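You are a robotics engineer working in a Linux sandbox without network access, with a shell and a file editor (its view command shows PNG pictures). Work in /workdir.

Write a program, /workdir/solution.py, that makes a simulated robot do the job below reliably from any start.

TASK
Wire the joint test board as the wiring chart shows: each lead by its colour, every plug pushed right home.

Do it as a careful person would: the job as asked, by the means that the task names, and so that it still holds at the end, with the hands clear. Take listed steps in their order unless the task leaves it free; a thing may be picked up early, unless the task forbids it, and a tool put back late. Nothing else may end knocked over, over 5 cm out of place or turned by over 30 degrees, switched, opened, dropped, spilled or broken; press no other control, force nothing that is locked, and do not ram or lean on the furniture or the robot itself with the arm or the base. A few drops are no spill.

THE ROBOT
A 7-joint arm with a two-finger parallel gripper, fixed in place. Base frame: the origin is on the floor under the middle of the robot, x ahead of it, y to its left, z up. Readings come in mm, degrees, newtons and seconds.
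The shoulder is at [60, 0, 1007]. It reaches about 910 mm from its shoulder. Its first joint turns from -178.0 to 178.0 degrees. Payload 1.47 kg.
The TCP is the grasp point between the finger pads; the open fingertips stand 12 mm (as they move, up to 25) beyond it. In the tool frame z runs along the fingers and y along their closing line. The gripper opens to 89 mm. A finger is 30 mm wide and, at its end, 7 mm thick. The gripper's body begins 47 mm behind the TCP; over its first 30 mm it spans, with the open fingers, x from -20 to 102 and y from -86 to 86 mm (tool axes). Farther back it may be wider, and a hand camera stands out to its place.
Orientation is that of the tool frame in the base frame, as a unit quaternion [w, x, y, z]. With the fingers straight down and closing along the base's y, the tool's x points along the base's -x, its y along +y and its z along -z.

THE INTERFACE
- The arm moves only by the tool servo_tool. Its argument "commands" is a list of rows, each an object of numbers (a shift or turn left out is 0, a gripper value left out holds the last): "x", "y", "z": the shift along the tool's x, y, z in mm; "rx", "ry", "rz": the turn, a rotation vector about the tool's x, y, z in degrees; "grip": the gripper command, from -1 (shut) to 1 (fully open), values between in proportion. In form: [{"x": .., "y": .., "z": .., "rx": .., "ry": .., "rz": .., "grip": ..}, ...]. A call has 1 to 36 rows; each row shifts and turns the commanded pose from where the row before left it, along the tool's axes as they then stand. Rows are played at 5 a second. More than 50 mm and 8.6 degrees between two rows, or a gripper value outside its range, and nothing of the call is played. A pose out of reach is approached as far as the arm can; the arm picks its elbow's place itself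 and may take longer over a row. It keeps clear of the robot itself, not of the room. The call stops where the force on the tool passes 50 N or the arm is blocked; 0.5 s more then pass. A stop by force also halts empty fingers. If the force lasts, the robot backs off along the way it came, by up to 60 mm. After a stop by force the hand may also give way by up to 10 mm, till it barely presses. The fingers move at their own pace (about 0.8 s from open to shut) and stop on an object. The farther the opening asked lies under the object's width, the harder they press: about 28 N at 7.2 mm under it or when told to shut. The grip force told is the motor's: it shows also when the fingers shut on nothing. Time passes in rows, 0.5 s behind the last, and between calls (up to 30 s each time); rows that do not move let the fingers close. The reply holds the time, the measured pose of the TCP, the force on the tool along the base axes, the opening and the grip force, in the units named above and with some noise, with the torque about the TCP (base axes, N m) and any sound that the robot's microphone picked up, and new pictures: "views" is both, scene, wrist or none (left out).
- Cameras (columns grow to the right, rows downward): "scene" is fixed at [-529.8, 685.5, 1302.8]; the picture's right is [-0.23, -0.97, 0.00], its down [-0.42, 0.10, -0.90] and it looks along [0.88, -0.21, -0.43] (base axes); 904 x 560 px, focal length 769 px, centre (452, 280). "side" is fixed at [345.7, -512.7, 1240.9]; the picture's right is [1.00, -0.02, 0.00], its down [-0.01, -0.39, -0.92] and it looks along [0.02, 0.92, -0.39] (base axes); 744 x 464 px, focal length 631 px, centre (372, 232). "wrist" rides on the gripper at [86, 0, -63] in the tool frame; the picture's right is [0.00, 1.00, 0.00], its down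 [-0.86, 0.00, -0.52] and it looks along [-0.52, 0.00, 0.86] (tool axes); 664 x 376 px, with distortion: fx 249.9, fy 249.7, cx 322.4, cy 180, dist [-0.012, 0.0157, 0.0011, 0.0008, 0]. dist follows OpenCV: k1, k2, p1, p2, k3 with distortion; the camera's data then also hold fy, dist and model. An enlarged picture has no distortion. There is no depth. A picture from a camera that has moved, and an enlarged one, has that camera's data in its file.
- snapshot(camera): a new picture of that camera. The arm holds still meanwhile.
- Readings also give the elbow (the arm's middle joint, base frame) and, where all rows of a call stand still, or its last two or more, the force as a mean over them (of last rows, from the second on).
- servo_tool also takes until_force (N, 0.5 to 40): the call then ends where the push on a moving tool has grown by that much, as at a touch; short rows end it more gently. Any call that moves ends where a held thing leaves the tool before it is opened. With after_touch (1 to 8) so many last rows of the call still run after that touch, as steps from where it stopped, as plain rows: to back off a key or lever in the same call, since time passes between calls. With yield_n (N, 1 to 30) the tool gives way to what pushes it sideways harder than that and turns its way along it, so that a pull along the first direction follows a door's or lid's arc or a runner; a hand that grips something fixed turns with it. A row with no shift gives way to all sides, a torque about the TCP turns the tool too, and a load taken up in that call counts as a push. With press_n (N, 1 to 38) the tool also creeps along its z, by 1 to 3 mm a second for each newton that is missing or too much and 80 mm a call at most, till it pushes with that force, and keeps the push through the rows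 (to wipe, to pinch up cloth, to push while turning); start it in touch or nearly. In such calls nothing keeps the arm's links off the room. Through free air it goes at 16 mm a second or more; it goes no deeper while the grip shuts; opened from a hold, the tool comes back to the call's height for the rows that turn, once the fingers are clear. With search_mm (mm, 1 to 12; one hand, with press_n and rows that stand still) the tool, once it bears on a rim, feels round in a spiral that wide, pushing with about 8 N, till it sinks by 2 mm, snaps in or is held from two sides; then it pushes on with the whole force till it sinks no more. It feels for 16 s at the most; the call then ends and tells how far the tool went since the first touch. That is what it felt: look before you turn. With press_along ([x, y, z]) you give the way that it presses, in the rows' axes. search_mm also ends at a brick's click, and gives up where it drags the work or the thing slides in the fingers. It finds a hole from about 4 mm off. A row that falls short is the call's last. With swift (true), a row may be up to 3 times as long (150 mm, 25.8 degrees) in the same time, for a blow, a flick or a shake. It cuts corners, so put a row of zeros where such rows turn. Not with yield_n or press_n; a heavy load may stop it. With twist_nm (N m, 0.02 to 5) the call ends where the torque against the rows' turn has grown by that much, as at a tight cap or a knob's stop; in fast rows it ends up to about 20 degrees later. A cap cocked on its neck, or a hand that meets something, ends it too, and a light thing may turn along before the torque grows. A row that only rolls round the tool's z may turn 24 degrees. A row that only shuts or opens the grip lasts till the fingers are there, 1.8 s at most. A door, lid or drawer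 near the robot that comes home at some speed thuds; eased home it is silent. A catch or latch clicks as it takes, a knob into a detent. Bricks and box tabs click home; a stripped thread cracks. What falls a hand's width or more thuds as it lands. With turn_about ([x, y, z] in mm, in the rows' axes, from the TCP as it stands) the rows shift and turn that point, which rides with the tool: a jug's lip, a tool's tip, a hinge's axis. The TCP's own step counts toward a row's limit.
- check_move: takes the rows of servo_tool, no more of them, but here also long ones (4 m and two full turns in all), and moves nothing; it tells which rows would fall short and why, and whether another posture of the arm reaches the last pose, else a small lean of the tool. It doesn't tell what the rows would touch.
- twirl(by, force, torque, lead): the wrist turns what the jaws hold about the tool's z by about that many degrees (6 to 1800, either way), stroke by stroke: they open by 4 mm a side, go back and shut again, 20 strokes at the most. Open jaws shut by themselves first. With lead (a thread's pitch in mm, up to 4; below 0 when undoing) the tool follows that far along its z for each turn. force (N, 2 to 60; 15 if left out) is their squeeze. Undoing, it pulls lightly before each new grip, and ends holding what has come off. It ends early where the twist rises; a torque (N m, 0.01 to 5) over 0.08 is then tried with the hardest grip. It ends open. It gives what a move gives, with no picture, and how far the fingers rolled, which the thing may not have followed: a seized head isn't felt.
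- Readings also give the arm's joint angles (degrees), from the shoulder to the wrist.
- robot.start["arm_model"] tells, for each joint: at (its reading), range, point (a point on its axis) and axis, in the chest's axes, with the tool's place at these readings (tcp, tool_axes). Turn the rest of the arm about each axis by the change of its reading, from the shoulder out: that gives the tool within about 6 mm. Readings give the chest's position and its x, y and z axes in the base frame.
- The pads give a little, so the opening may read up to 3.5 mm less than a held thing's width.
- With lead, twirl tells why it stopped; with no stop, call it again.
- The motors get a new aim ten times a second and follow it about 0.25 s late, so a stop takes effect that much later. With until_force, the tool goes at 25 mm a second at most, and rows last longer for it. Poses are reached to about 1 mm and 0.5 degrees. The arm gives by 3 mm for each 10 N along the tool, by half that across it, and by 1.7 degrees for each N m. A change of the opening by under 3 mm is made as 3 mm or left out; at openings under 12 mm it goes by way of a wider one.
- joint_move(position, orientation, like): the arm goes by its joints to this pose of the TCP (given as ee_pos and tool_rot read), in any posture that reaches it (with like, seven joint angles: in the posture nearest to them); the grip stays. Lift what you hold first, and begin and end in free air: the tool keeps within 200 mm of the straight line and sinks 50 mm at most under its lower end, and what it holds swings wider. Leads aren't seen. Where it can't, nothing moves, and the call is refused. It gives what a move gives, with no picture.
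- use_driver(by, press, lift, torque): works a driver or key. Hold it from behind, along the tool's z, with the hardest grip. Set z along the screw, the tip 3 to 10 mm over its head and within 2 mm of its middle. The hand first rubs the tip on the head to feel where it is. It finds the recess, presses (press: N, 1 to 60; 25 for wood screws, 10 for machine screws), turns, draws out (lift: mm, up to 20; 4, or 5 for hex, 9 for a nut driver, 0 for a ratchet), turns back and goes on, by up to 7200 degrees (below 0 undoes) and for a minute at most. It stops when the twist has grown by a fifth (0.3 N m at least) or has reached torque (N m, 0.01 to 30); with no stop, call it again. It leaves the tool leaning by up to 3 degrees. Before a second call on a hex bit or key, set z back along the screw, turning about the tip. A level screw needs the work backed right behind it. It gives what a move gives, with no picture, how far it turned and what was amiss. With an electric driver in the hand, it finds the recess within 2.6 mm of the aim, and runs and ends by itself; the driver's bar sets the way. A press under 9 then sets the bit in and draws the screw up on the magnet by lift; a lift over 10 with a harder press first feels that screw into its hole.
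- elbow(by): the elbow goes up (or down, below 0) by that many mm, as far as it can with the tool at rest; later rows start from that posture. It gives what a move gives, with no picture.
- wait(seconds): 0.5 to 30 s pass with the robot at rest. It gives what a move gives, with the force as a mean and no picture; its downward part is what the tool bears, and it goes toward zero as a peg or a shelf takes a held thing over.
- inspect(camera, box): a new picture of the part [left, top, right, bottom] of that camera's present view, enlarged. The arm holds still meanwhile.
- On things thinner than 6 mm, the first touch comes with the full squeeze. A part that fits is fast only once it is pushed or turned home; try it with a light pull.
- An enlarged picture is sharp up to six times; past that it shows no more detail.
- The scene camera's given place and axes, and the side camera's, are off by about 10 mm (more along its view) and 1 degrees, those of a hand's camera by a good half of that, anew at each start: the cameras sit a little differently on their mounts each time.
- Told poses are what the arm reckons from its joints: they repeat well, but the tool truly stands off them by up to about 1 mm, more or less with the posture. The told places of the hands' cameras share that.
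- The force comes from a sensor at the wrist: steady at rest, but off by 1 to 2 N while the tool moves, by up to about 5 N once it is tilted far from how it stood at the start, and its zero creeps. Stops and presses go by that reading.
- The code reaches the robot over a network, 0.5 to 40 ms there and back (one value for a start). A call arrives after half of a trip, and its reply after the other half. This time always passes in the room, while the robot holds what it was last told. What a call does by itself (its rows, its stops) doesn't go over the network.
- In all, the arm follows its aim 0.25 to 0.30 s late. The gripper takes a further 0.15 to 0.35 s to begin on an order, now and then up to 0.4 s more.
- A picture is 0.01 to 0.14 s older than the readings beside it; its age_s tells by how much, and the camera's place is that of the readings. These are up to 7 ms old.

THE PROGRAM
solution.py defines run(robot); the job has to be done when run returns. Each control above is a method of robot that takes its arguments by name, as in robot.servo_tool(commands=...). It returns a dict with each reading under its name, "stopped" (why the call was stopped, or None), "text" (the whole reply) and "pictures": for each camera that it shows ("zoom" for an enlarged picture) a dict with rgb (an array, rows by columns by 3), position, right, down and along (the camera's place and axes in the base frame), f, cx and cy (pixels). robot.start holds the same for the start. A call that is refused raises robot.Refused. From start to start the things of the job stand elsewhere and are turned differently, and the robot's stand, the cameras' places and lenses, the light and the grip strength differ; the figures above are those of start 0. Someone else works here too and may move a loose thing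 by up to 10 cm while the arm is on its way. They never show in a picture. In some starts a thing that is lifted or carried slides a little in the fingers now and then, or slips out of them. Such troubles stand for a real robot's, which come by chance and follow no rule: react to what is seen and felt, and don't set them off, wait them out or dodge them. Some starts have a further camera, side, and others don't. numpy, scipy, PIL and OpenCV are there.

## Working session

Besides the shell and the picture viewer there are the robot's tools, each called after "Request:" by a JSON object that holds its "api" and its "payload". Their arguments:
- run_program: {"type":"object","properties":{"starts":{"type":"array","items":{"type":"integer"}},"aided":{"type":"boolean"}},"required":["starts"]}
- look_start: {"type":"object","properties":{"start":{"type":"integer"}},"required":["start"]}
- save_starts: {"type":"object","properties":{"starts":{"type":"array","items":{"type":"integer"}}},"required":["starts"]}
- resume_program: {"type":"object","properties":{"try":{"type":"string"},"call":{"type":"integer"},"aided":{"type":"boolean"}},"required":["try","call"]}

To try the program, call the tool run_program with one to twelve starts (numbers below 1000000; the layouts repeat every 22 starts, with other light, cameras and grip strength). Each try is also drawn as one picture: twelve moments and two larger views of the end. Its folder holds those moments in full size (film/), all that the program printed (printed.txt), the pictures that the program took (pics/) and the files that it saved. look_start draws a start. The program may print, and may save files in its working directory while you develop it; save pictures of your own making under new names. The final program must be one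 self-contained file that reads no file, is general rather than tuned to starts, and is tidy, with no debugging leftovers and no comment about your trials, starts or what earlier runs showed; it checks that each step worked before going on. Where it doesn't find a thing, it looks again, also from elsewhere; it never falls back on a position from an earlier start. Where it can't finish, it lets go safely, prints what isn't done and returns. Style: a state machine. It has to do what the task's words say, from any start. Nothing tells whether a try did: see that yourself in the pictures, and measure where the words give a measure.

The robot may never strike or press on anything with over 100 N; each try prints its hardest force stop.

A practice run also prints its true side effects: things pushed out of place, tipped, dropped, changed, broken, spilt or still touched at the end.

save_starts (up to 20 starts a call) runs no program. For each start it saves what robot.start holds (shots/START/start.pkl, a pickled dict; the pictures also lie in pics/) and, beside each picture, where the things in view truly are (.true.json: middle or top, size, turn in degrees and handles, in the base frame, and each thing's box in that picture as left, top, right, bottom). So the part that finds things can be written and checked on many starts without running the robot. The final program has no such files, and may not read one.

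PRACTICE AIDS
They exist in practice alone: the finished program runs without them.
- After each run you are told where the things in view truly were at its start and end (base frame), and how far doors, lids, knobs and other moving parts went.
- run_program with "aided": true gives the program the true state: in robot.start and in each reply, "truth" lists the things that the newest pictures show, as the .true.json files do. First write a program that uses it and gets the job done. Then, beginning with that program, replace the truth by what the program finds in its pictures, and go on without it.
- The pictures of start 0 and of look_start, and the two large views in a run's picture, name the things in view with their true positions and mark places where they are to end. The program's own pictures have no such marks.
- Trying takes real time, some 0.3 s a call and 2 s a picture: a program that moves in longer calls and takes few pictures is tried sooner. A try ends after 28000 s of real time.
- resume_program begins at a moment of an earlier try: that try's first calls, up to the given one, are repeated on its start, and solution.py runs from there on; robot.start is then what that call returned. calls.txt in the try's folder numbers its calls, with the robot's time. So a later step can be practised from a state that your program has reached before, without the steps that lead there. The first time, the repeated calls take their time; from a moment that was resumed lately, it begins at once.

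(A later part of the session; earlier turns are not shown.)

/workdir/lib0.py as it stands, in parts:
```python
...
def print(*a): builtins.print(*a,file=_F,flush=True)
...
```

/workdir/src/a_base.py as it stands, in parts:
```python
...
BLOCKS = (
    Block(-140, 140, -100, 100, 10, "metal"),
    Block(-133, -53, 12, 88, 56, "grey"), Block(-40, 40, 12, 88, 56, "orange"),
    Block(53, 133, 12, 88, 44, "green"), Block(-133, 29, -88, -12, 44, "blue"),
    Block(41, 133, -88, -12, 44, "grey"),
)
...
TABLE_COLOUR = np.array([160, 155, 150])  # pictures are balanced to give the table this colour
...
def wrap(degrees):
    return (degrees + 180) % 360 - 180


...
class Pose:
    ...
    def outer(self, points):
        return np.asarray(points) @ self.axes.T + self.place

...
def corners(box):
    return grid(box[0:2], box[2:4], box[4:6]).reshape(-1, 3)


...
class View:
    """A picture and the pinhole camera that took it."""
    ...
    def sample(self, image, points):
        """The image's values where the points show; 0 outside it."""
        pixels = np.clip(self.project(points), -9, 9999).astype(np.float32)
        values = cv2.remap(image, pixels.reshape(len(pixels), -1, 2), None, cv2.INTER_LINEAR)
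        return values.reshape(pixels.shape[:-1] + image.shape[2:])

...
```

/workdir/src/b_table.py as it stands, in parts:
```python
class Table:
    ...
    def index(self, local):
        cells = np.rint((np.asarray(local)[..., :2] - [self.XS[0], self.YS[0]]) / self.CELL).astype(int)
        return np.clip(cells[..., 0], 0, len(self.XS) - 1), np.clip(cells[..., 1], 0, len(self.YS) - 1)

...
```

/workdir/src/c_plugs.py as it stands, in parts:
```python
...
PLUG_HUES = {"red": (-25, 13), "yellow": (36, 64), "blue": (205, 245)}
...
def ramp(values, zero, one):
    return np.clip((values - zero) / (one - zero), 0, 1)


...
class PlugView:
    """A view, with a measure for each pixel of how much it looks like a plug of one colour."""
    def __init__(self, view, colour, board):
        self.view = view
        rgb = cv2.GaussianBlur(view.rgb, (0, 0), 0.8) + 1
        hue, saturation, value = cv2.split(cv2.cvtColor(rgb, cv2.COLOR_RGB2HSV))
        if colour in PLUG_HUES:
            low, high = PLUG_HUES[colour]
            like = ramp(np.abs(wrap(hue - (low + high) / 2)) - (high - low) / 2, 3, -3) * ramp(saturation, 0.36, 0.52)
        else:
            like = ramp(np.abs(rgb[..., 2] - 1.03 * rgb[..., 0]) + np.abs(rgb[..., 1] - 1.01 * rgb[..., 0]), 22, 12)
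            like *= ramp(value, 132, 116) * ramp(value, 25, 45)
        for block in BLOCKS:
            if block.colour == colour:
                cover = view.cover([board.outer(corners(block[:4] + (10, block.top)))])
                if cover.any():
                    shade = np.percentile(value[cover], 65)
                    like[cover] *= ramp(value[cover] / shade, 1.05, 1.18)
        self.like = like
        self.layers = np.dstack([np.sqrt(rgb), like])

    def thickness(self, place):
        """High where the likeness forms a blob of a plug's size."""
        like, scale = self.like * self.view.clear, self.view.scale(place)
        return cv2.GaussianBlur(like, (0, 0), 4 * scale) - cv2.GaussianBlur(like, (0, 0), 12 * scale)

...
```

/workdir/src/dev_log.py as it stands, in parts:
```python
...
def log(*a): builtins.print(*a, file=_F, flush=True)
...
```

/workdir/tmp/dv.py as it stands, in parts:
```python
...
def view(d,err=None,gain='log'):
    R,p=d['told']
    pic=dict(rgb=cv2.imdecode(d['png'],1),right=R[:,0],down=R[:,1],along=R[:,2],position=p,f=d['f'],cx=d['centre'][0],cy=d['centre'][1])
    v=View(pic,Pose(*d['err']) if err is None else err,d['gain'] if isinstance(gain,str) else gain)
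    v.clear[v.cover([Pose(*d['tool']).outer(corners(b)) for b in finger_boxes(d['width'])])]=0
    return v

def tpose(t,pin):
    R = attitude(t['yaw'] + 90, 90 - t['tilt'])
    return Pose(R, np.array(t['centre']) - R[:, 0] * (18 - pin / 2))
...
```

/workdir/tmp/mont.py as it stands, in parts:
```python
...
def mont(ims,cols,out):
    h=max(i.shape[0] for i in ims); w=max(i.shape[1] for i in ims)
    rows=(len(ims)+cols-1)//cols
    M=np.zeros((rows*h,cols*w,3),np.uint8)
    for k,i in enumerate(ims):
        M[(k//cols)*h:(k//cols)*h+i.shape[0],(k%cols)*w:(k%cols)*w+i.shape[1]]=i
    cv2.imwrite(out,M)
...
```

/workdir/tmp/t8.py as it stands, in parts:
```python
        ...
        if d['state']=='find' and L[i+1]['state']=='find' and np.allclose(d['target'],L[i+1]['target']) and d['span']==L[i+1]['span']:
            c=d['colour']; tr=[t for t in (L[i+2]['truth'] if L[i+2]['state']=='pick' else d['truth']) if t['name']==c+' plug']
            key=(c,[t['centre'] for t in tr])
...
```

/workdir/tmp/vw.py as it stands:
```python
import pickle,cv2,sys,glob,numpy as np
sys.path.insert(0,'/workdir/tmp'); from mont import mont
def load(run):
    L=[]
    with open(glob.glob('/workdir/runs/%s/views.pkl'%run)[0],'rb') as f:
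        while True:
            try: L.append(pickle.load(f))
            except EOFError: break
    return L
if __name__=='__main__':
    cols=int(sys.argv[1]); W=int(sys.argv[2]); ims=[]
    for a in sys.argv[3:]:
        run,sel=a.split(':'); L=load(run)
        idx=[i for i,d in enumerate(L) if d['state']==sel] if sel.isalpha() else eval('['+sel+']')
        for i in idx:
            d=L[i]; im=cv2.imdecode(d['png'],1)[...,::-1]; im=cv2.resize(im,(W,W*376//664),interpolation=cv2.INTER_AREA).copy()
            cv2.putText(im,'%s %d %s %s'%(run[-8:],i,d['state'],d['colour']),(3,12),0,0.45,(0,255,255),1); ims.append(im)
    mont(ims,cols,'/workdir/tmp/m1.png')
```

```bash
cd /workdir/tmp; cp m1.png m2.png; cat > t9.py <<'E'
from dv import *
cal=pickle.load(open('cal.pkl','rb')); ims=[]
for r,idx in (('012_start0',(16,21,25)),('012_start12',(19,28,29)),('012_start21',(18,24,25))):
    L=load(r); b=Pose(*cal[r][0]); e=Pose(*cal[r][1])
    for i in idx:
        pv=PlugView(view(L[i],e),'grey',b)
        a=np.clip(pv.view.rgb[...,::-1],0,255).astype(np.uint8); l=np.dstack([pv.like*255]*3).astype(np.uint8)
        ims+=[cv2.resize(x,(440,249),interpolation=cv2.INTER_AREA) for x in (a,l)]
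        for t in L[i]['truth']:
            if t['name']=='grey plug' and t['tilt']>10:
                p=tpose(t,14); print(r[-2:],i,'top',pv.view.sample(pv.view.rgb,p.outer([[[13,0,-7]]]))[0,0],'beside',pv.view.sample(pv.view.rgb,p.outer([[[13,-15,7],[13,15,7],[13,25,7]]]))[0].round().tolist())
mont(ims,4,'m1.png')
E
python3 t9.py; cat mont.py | head -20
```

```text
t0 16 top [100.8 104.6 108.4] beside [[34.0, 37.0, 38.0], [57.0, 64.0, 69.0], [61.0, 69.0, 74.0]]
t0 16 top [ 97.6 100.9 104.9] beside [[56.0, 63.0, 69.0], [52.0, 59.0, 62.0], [55.0, 61.0, 65.0]]
t0 21 top [79.1 80.9 83.1] beside [[115.0, 110.0, 106.0], [60.0, 58.0, 56.0], [110.0, 112.0, 114.0]]
t0 25 top [88.5 90.3 94.1] beside [[112.0, 107.0, 105.0], [76.0, 73.0, 71.0], [91.0, 91.0, 90.0]]
12 19 top [92.  95.8 99.5] beside [[55.0, 62.0, 67.0], [49.0, 55.0, 59.0], [55.0, 62.0, 67.0]]
12 19 top [88.8 91.4 94.9] beside [[52.0, 59.0, 62.0], [48.0, 54.0, 57.0], [51.0, 58.0, 61.0]]
12 28 top [ 95.4  98.3 101.4] beside [[120.0, 116.0, 111.0], [92.0, 89.0, 85.0], [123.0, 119.0, 114.0]]
12 29 top [88.3 91.4 94.8] beside [[111.0, 108.0, 105.0], [80.0, 76.0, 72.0], [123.0, 120.0, 116.0]]
21 18 top [110.8 114.  120.6] beside [[63.0, 72.0, 77.0], [60.0, 69.0, 75.0], [69.0, 80.0, 83.0]]
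21 18 top [107.  110.9 115.5] beside [[61.0, 69.0, 75.0], [56.0, 66.0, 69.0], [60.0, 67.0, 71.0]]
21 24 top [89.9 92.7 95. ] beside [[18.0, 19.0, 17.0], [99.0, 104.0, 109.0], [0.0, 0.0, 0.0]]
21 25 top [79.2 81.3 82.9] beside [[86.0, 87.0, 89.0], [110.0, 108.0, 104.0], [127.0, 123.0, 120.0]]
import sys,cv2,numpy as np
def mont(ims,cols,out):
    h=max(i.shape[0] for i in ims); w=max(i.shape[1] for i in ims)
    rows=(len(ims)+cols-1)//cols
    M=np.zeros((rows*h,cols*w,3),np.uint8)
    for k,i in enumerate(ims):
        M[(k//cols)*h:(k//cols)*h+i.shape[0],(k%cols)*w:(k%cols)*w+i.shape[1]]=i
    cv2.imwrite(out,M)
if __name__=='__main__':
    out=sys.argv[1]; cols=int(sys.argv[2]); sc=float(sys.argv[3])
    ims=[]
    for f in sys.argv[4:]:
        i=cv2.imread(f); i=cv2.resize(i,None,fx=sc,fy=sc,interpolation=cv2.INTER_AREA if sc<1 else cv2.INTER_CUBIC)
        cv2.putText(i,f[-32:],(3,12),0,0.45,(0,255,255),1); ims.append(i)
    mont(ims,cols,out)
```

View /workdir/tmp/m1.png

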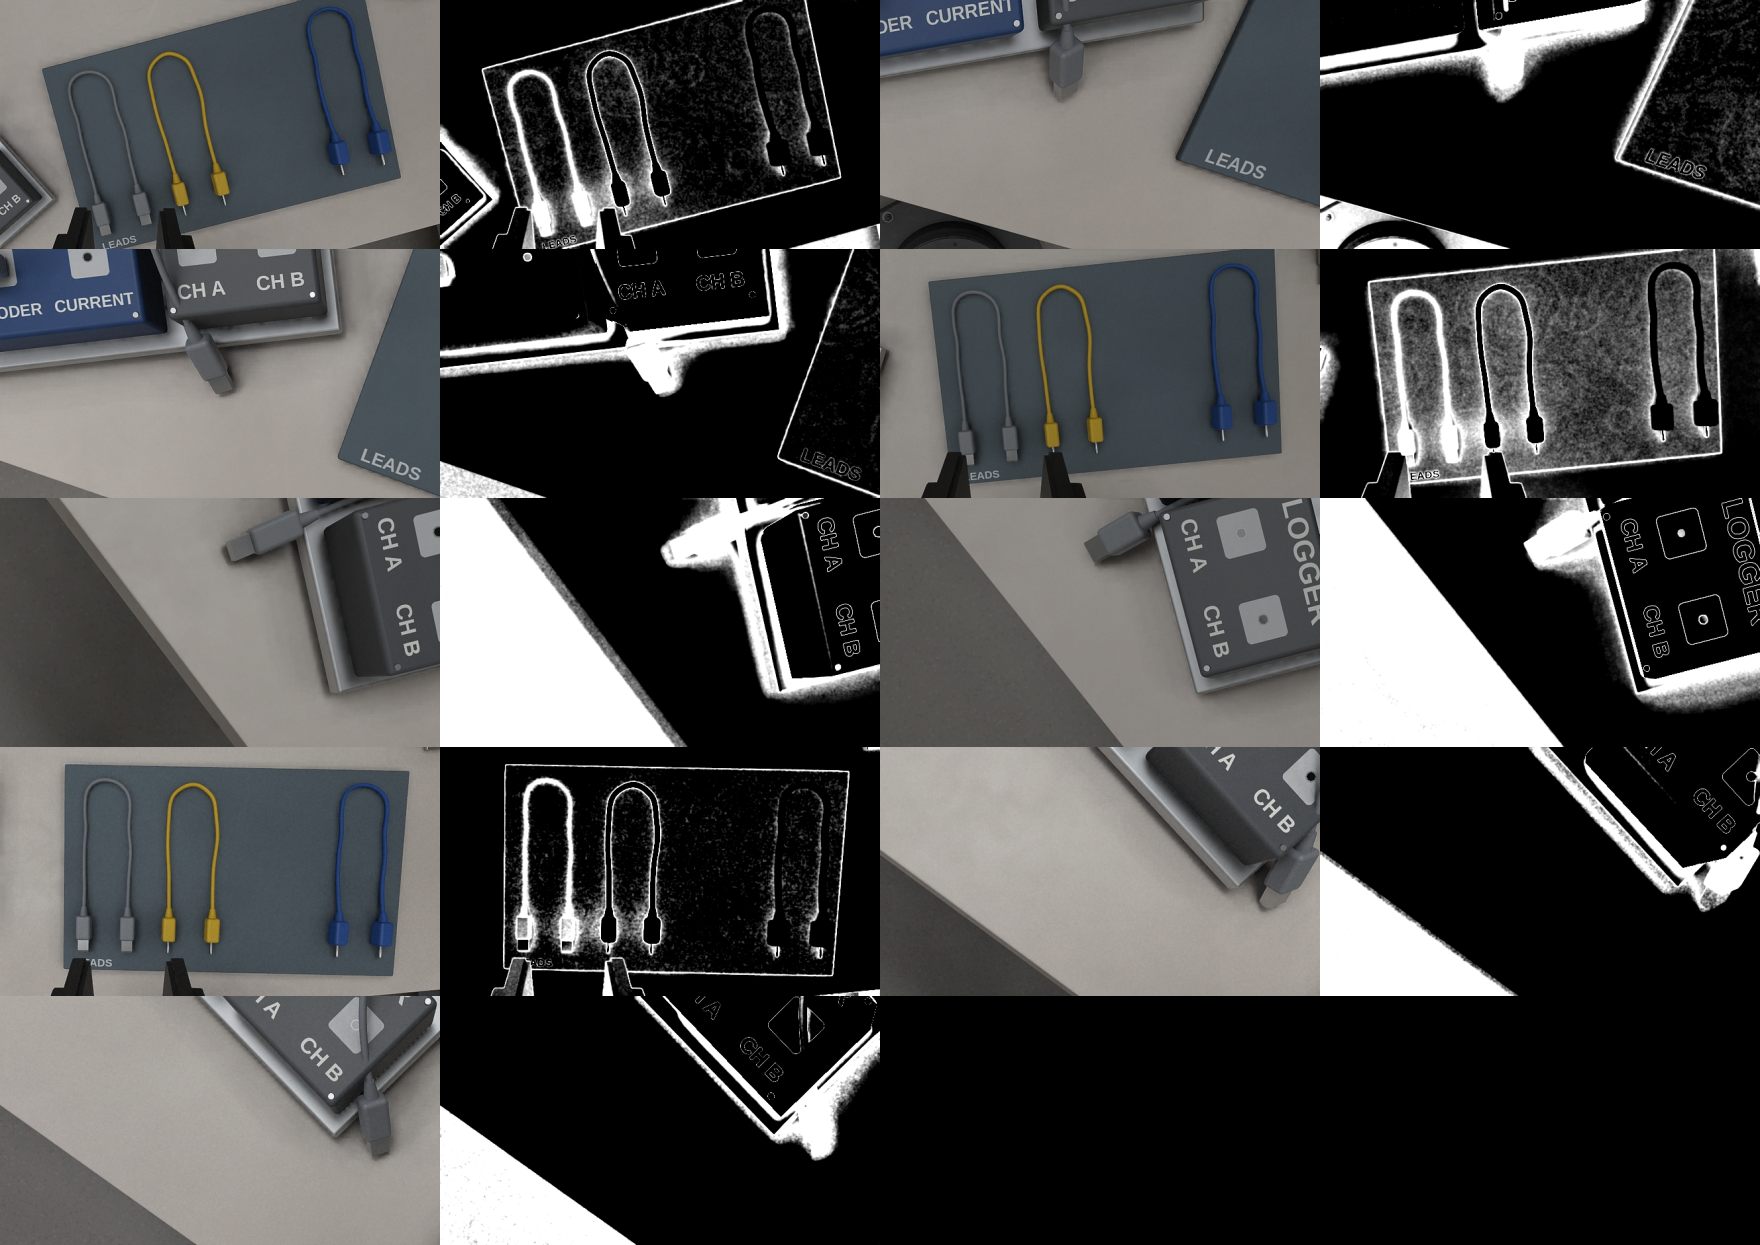

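```bash
cd /workdir/tmp; cat > t9.py <<'E'
from dv import *
cal=pickle.load(open('cal.pkl','rb')); ims=[]
for r,idx in (('012_start0',(16,21,25,20)),('012_start12',(19,28,29,21)),('012_start21',(18,24,25,26))):
    L=load(r); b=Pose(*cal[r][0]); e=Pose(*cal[r][1])
    for i in idx:
        v=view(L[i],e); rgb=cv2.GaussianBlur(v.rgb,(0,0),1.0)+1
        c=np.log(rgb[...,2]/rgb[...,0])
        l=cv2.applyColorMap(np.clip((c+0.12)/0.4*255,0,255).astype(np.uint8),cv2.COLORMAP_TURBO)
        a=np.clip(v.rgb[...,::-1],0,255).astype(np.uint8)
        ims+=[cv2.resize(x,(440,249),interpolation=cv2.INTER_AREA) for x in (a,l)]
mont(ims,4,'m1.png')
E
python3 t9.py
```

```text
(no output)
```

View /workdir/tmp/m1.png

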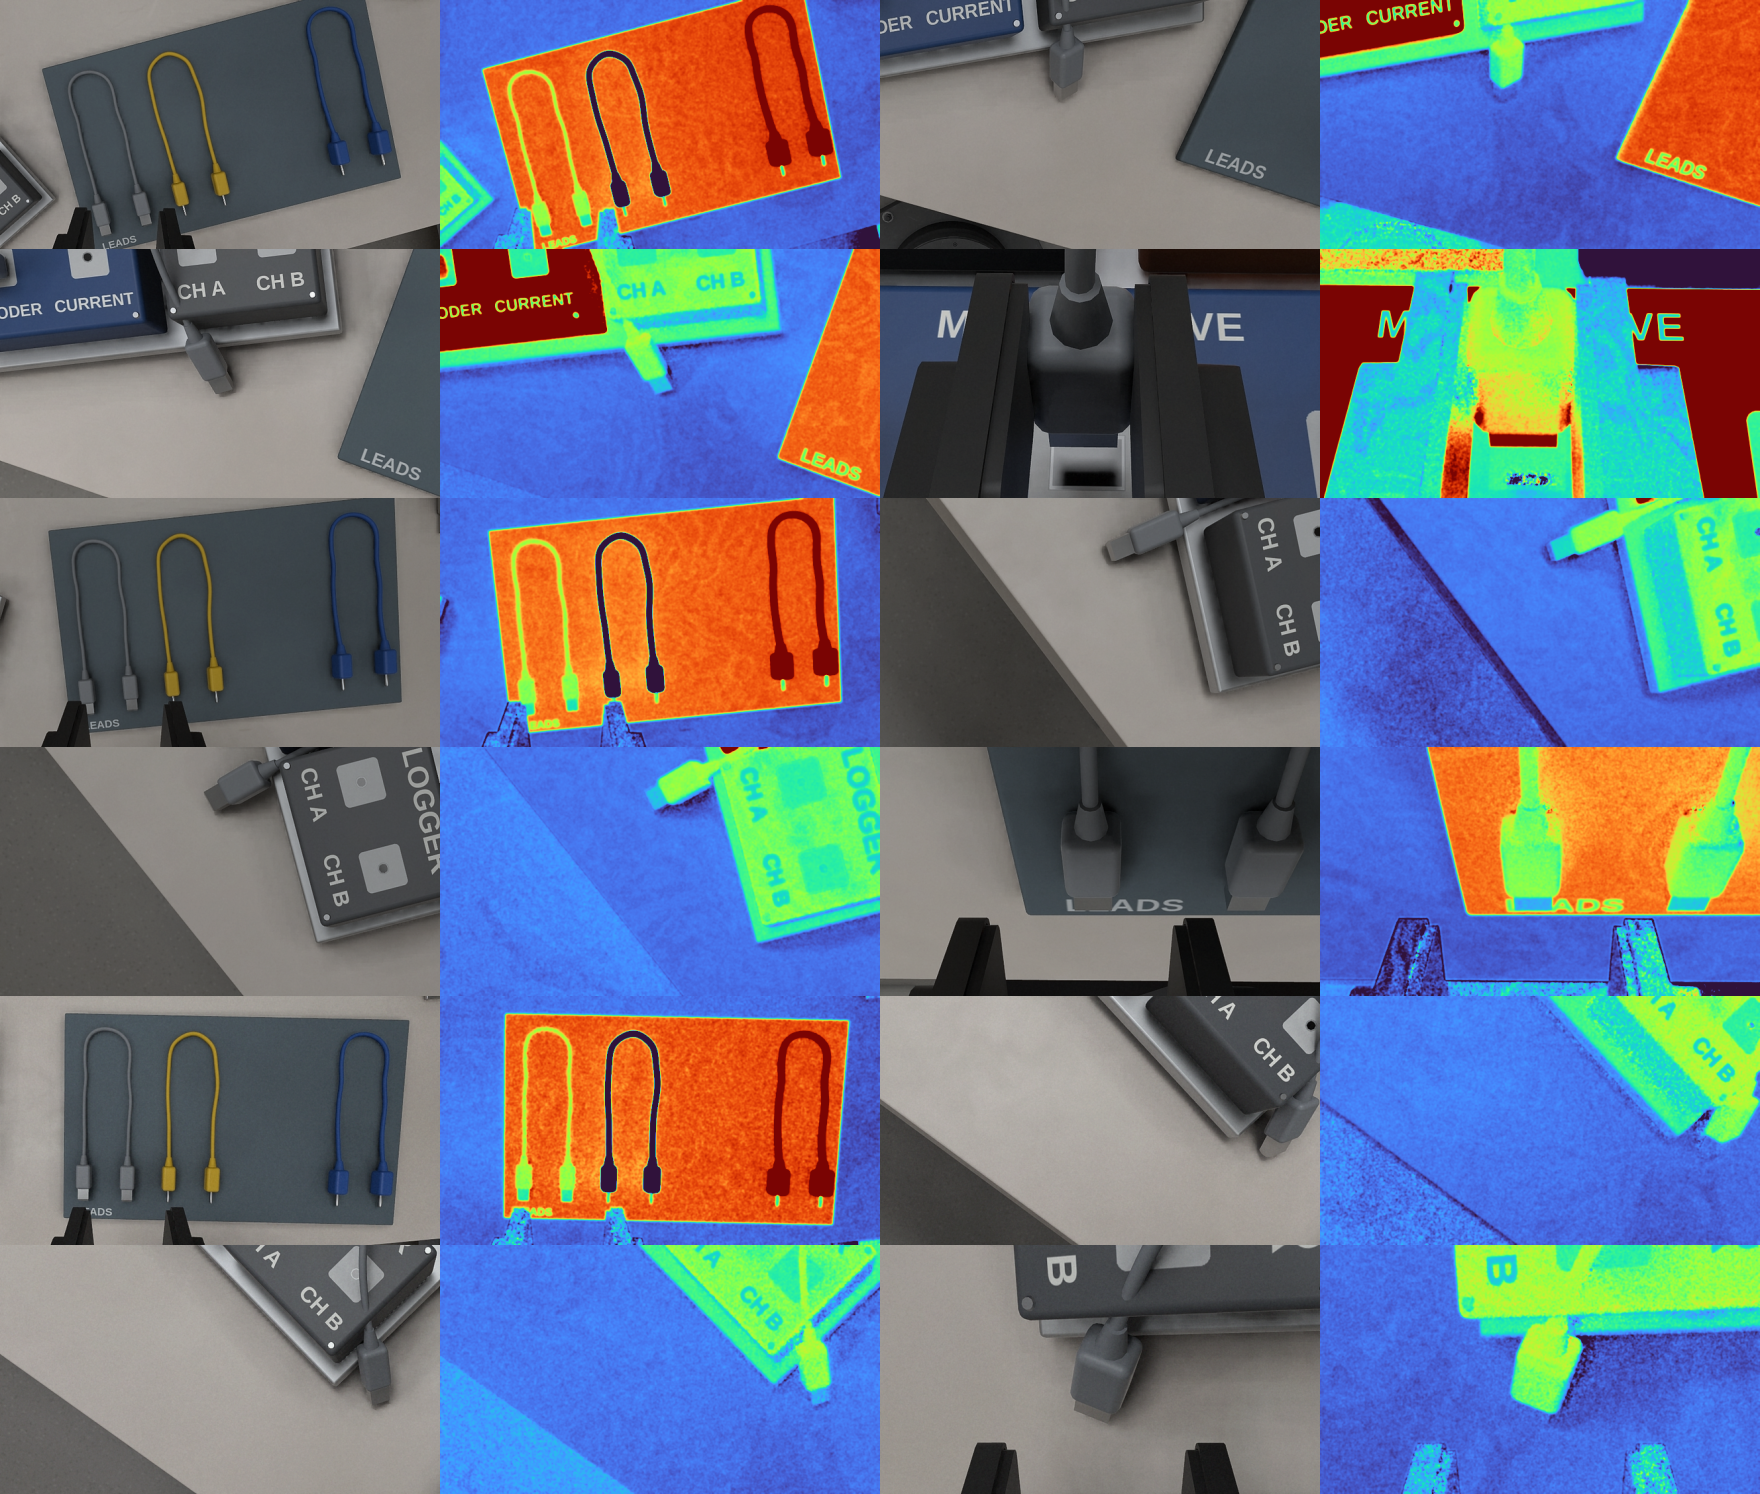

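```bash
cd /workdir/tmp; cat > t10.py <<'E'
from dv import *
ims=[]
for s in range(22):
    st=pickle.load(open('../shots/%d/start.pkl'%s,'rb')); v=View(st['pictures']['wrist'])
    rgb=cv2.GaussianBlur(v.rgb,(0,0),1.0)+1; c=np.log(rgb[...,2]/rgb[...,0]); val=rgb.mean(2); g=np.log(rgb[...,1]/rgb[...,0])
    m=(c>0.1)&(c<0.4)&(val>50)&(val<120)&(g>0.5*c); m=cv2.erode(m.astype(np.uint8),np.ones((5,5)))>0
    print(s,m.sum(),'c %.3f sd %.3f val %.0f'%(np.median(c[m]),np.std(c[m]),np.median(val[m])) if m.any() else '',(1/v.gain*TABLE_COLOUR).round(),end=' || ' if s%2==0 else '\n')
    if s in (1,2,5,7,10,14,16,19): ims+=[cv2.resize(x,(440,249),interpolation=cv2.INTER_AREA) for x in (np.clip(v.rgb[...,::-1],0,255).astype(np.uint8),cv2.applyColorMap(np.clip((c+0.12)/0.4*255,0,255).astype(np.uint8),cv2.COLORMAP_TURBO))]
mont(ims,4,'m1.png')
E
python3 t10.py
```

```text
0 20662 c 0.207 sd 0.010 val 83 [143. 138. 133.] || 1 14919 c 0.179 sd 0.018 val 78 [164. 144. 132.]
2 5136 c 0.173 sd 0.015 val 73 [156. 139. 124.] || 3 11813 c 0.196 sd 0.018 val 78 [150. 140. 136.]
4 12791 c 0.182 sd 0.022 val 79 [186. 177. 156.] || 5 23335 c 0.203 sd 0.015 val 83 [169. 165. 165.]
6 18996 c 0.205 sd 0.014 val 81 [132. 128. 125.] || 7 19515 c 0.200 sd 0.016 val 80 [160. 161. 160.]
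8 13331 c 0.190 sd 0.013 val 82 [189. 170. 159.] || 9 25564 c 0.193 sd 0.012 val 84 [172. 157. 151.]
10 3453 c 0.208 sd 0.023 val 68 [193. 186. 177.] || 11 8430 c 0.192 sd 0.021 val 79 [170. 156. 146.]
12 18676 c 0.186 sd 0.012 val 74 [167. 154. 143.] || 13 25286 c 0.200 sd 0.011 val 81 [150. 137. 129.]
14 4111 c 0.193 sd 0.020 val 64 [168. 157. 149.] || 15 7058 c 0.200 sd 0.019 val 78 [167. 158. 150.]
16 2446 c 0.190 sd 0.016 val 71 [175. 159. 148.] || 17 15377 c 0.173 sd 0.016 val 79 [178. 155. 141.]
18 13630 c 0.172 sd 0.011 val 91 [198. 175. 161.] || 19 2356 c 0.195 sd 0.020 val 67 [167. 151. 142.]
20 13054 c 0.214 sd 0.024 val 77 [157. 152. 149.] || 21 8891 c 0.205 sd 0.014 val 77 [179. 171. 166.]
```

View /workdir/tmp/m1.png

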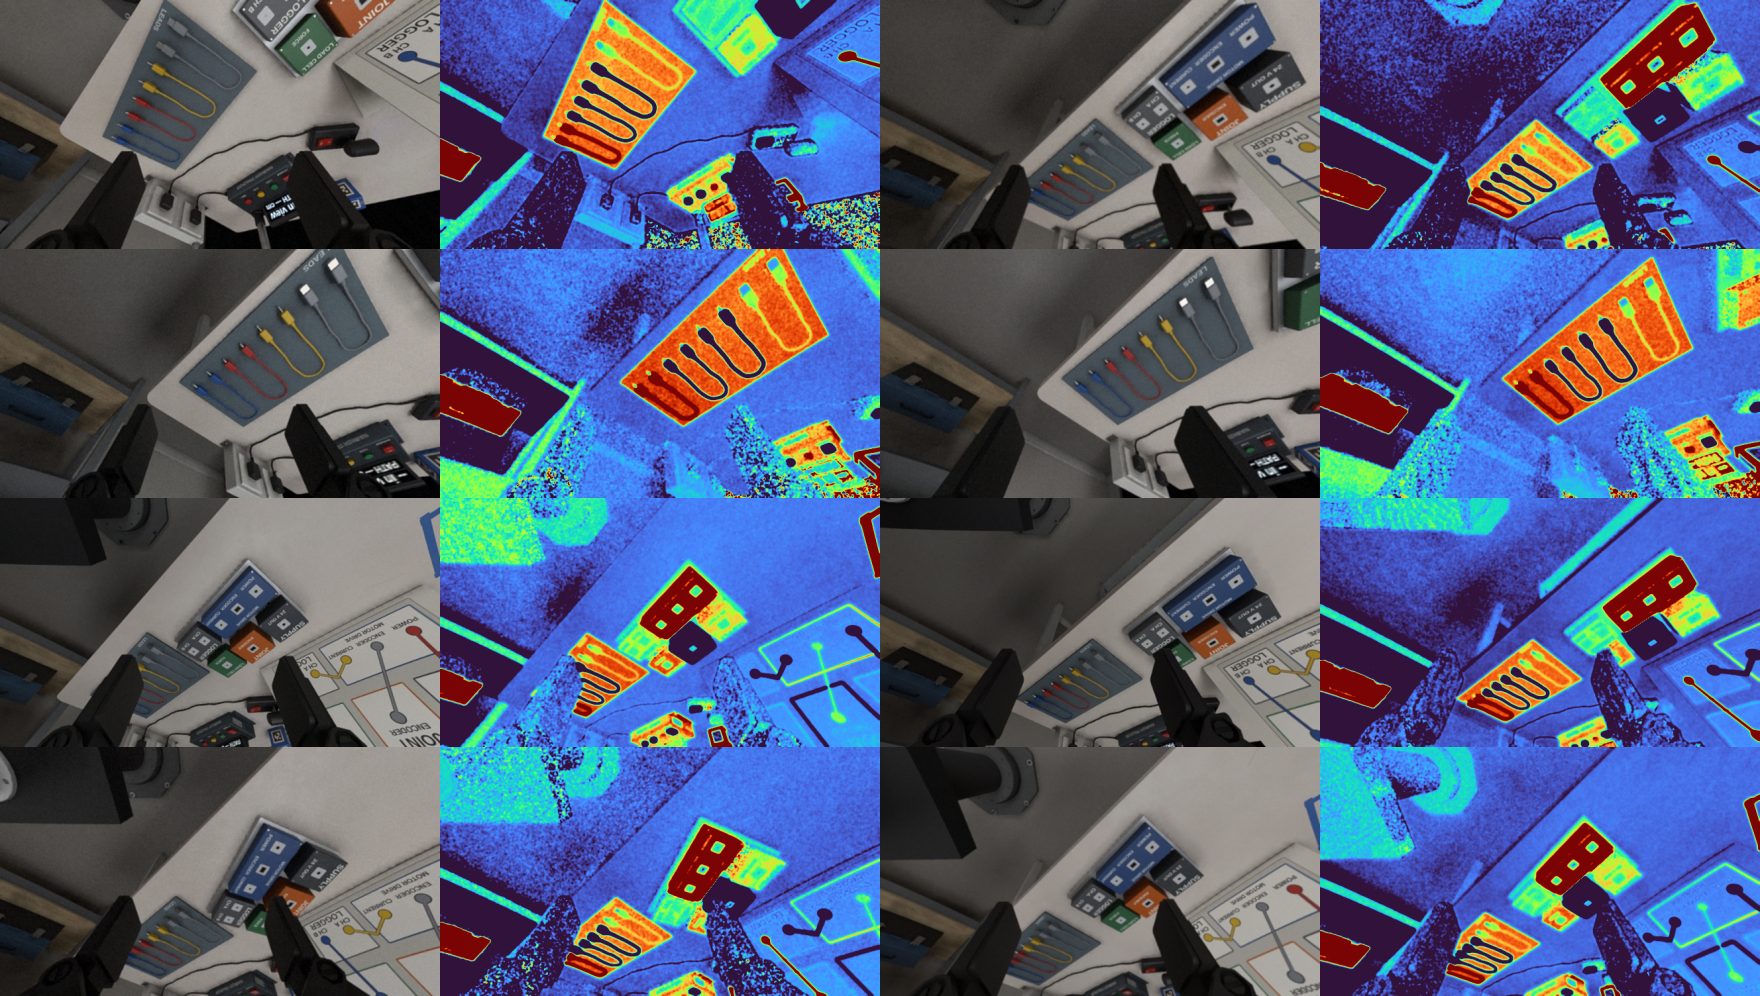

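```bash
cd /workdir && python3 - <<'E'
s=open('src/c_plugs.py').read()
a=s.index('        rgb = cv2.GaussianBlur(view.rgb, (0, 0), 0.8) + 1'); b=s.index('    def thickness')
s=s[:a]+'''        rgb = cv2.GaussianBlur(view.rgb, (0, 0), 0.8) + 1
        hue, saturation, value = cv2.split(cv2.cvtColor(rgb, cv2.COLOR_RGB2HSV))
        tint = np.zeros_like(value)
        if colour in PLUG_HUES:
            low, high = PLUG_HUES[colour]
            like = ramp(np.abs(wrap(hue - (low + high) / 2)) - (high - low) / 2, 3, -3) * ramp(saturation, 0.36, 0.52)
        else:  # grey is bluer than the table, shadows included, and less blue than the mat
            tint = cv2.GaussianBlur(np.log(rgb[..., 2] / rgb[..., 0]), (0, 0), 0.8).clip(-0.1, 0.25)
            like = ramp(tint, -0.025, 0.02) * ramp(tint, 0.16, 0.12) * ramp(saturation, 0.3, 0.2)
            like *= ramp(value, 145, 125) * ramp(value, 20, 35)
            like[view.cover([board.outer(corners(BLOCKS[0][:4] + (0, BLOCKS[0].top)))])] *= 0.6
        for block in BLOCKS:
            if block.colour == colour:  # before a module of its colour, a plug is the brighter
                top = view.cover([board.outer(corners(block[:4] + (block.top,) * 2))])
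                cover = view.cover([board.outer(corners(block[:4] + (BLOCKS[0].top, block.top)))])
                if top.any():
                    like[cover] *= ramp(value[cover] / np.median(value[top]), 1.0, 1.15)
        self.like = like
        self.layers = np.dstack([np.sqrt(rgb.mean(2) * 3), 12 * tint, np.zeros_like(tint), like] if colour == "grey" else [np.sqrt(rgb), like])

'''+s[b:]
open('src/c_plugs.py','w').write(s)
E
cd tmp; sed -i "s/c=d\['colour'\]; tr=/c=d['colour']\n            if os.environ.get('C',c)!=c: continue\n            tr=/" t8.py; C=grey python3 t8.py 012_start0 012_start12 012_start21
```

```text
t0 16 grey 520 2.2s 0.94/0.59 X z21 | 0.94/0.92 d2.1 a2 r-1 | 0.92/0.92 d2.1 a2 r-1 | 0.83/0.60 X z68 | 0.79/0.89 d2.6 a3 r72 | 0.77/0.44 X z64
t0 21 grey 280 1.6s 0.83/0.43 d2.5 a29 r61 | 0.56/0.46 X z65 | 0.48/0.27 X z10 | 0.41/0.28 X z16
12 19 grey 520 2.5s 0.94/0.89 d2.3 a1 r-76 | 0.93/0.52 X z63 | 0.92/0.54 X z21 | 0.89/0.53 X z17 | 0.86/0.89 d2.4 a1 r-77 | 0.81/0.56 X z70
12 22 grey 280 2.3s 0.99/0.84 d1.3 a1 r2 | 0.94/0.85 d1.6 a1 r-23 | 0.90/0.89 d1.3 a2 r6 | 0.90/0.84 d1.2 a1 r2 | 0.86/0.48 X z62 | 0.54/0.26 X z12
12 28 grey 280 0.5s 0.87/0.78 d3.2 a7 r71
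12 43 grey 280 1.2s 0.87/0.51 d6.3 a57 r51 | 0.45/0.37 X z26 | 0.42/0.40 X z36
21 18 grey 520 2.3s 0.93/0.56 X z21 | 0.92/0.96 d1.2 a1 r-3 | 0.91/0.49 X z75 | 0.85/0.96 d1.1 a1 r-3 | 0.84/0.51 X z19 | 0.76/0.47 X z66
21 24 grey 280 0.4s 0.93/0.67 d0.9 a11 r-17
21 27 grey 280 0.4s 0.82/0.74 d1.2 a12 r-25
```

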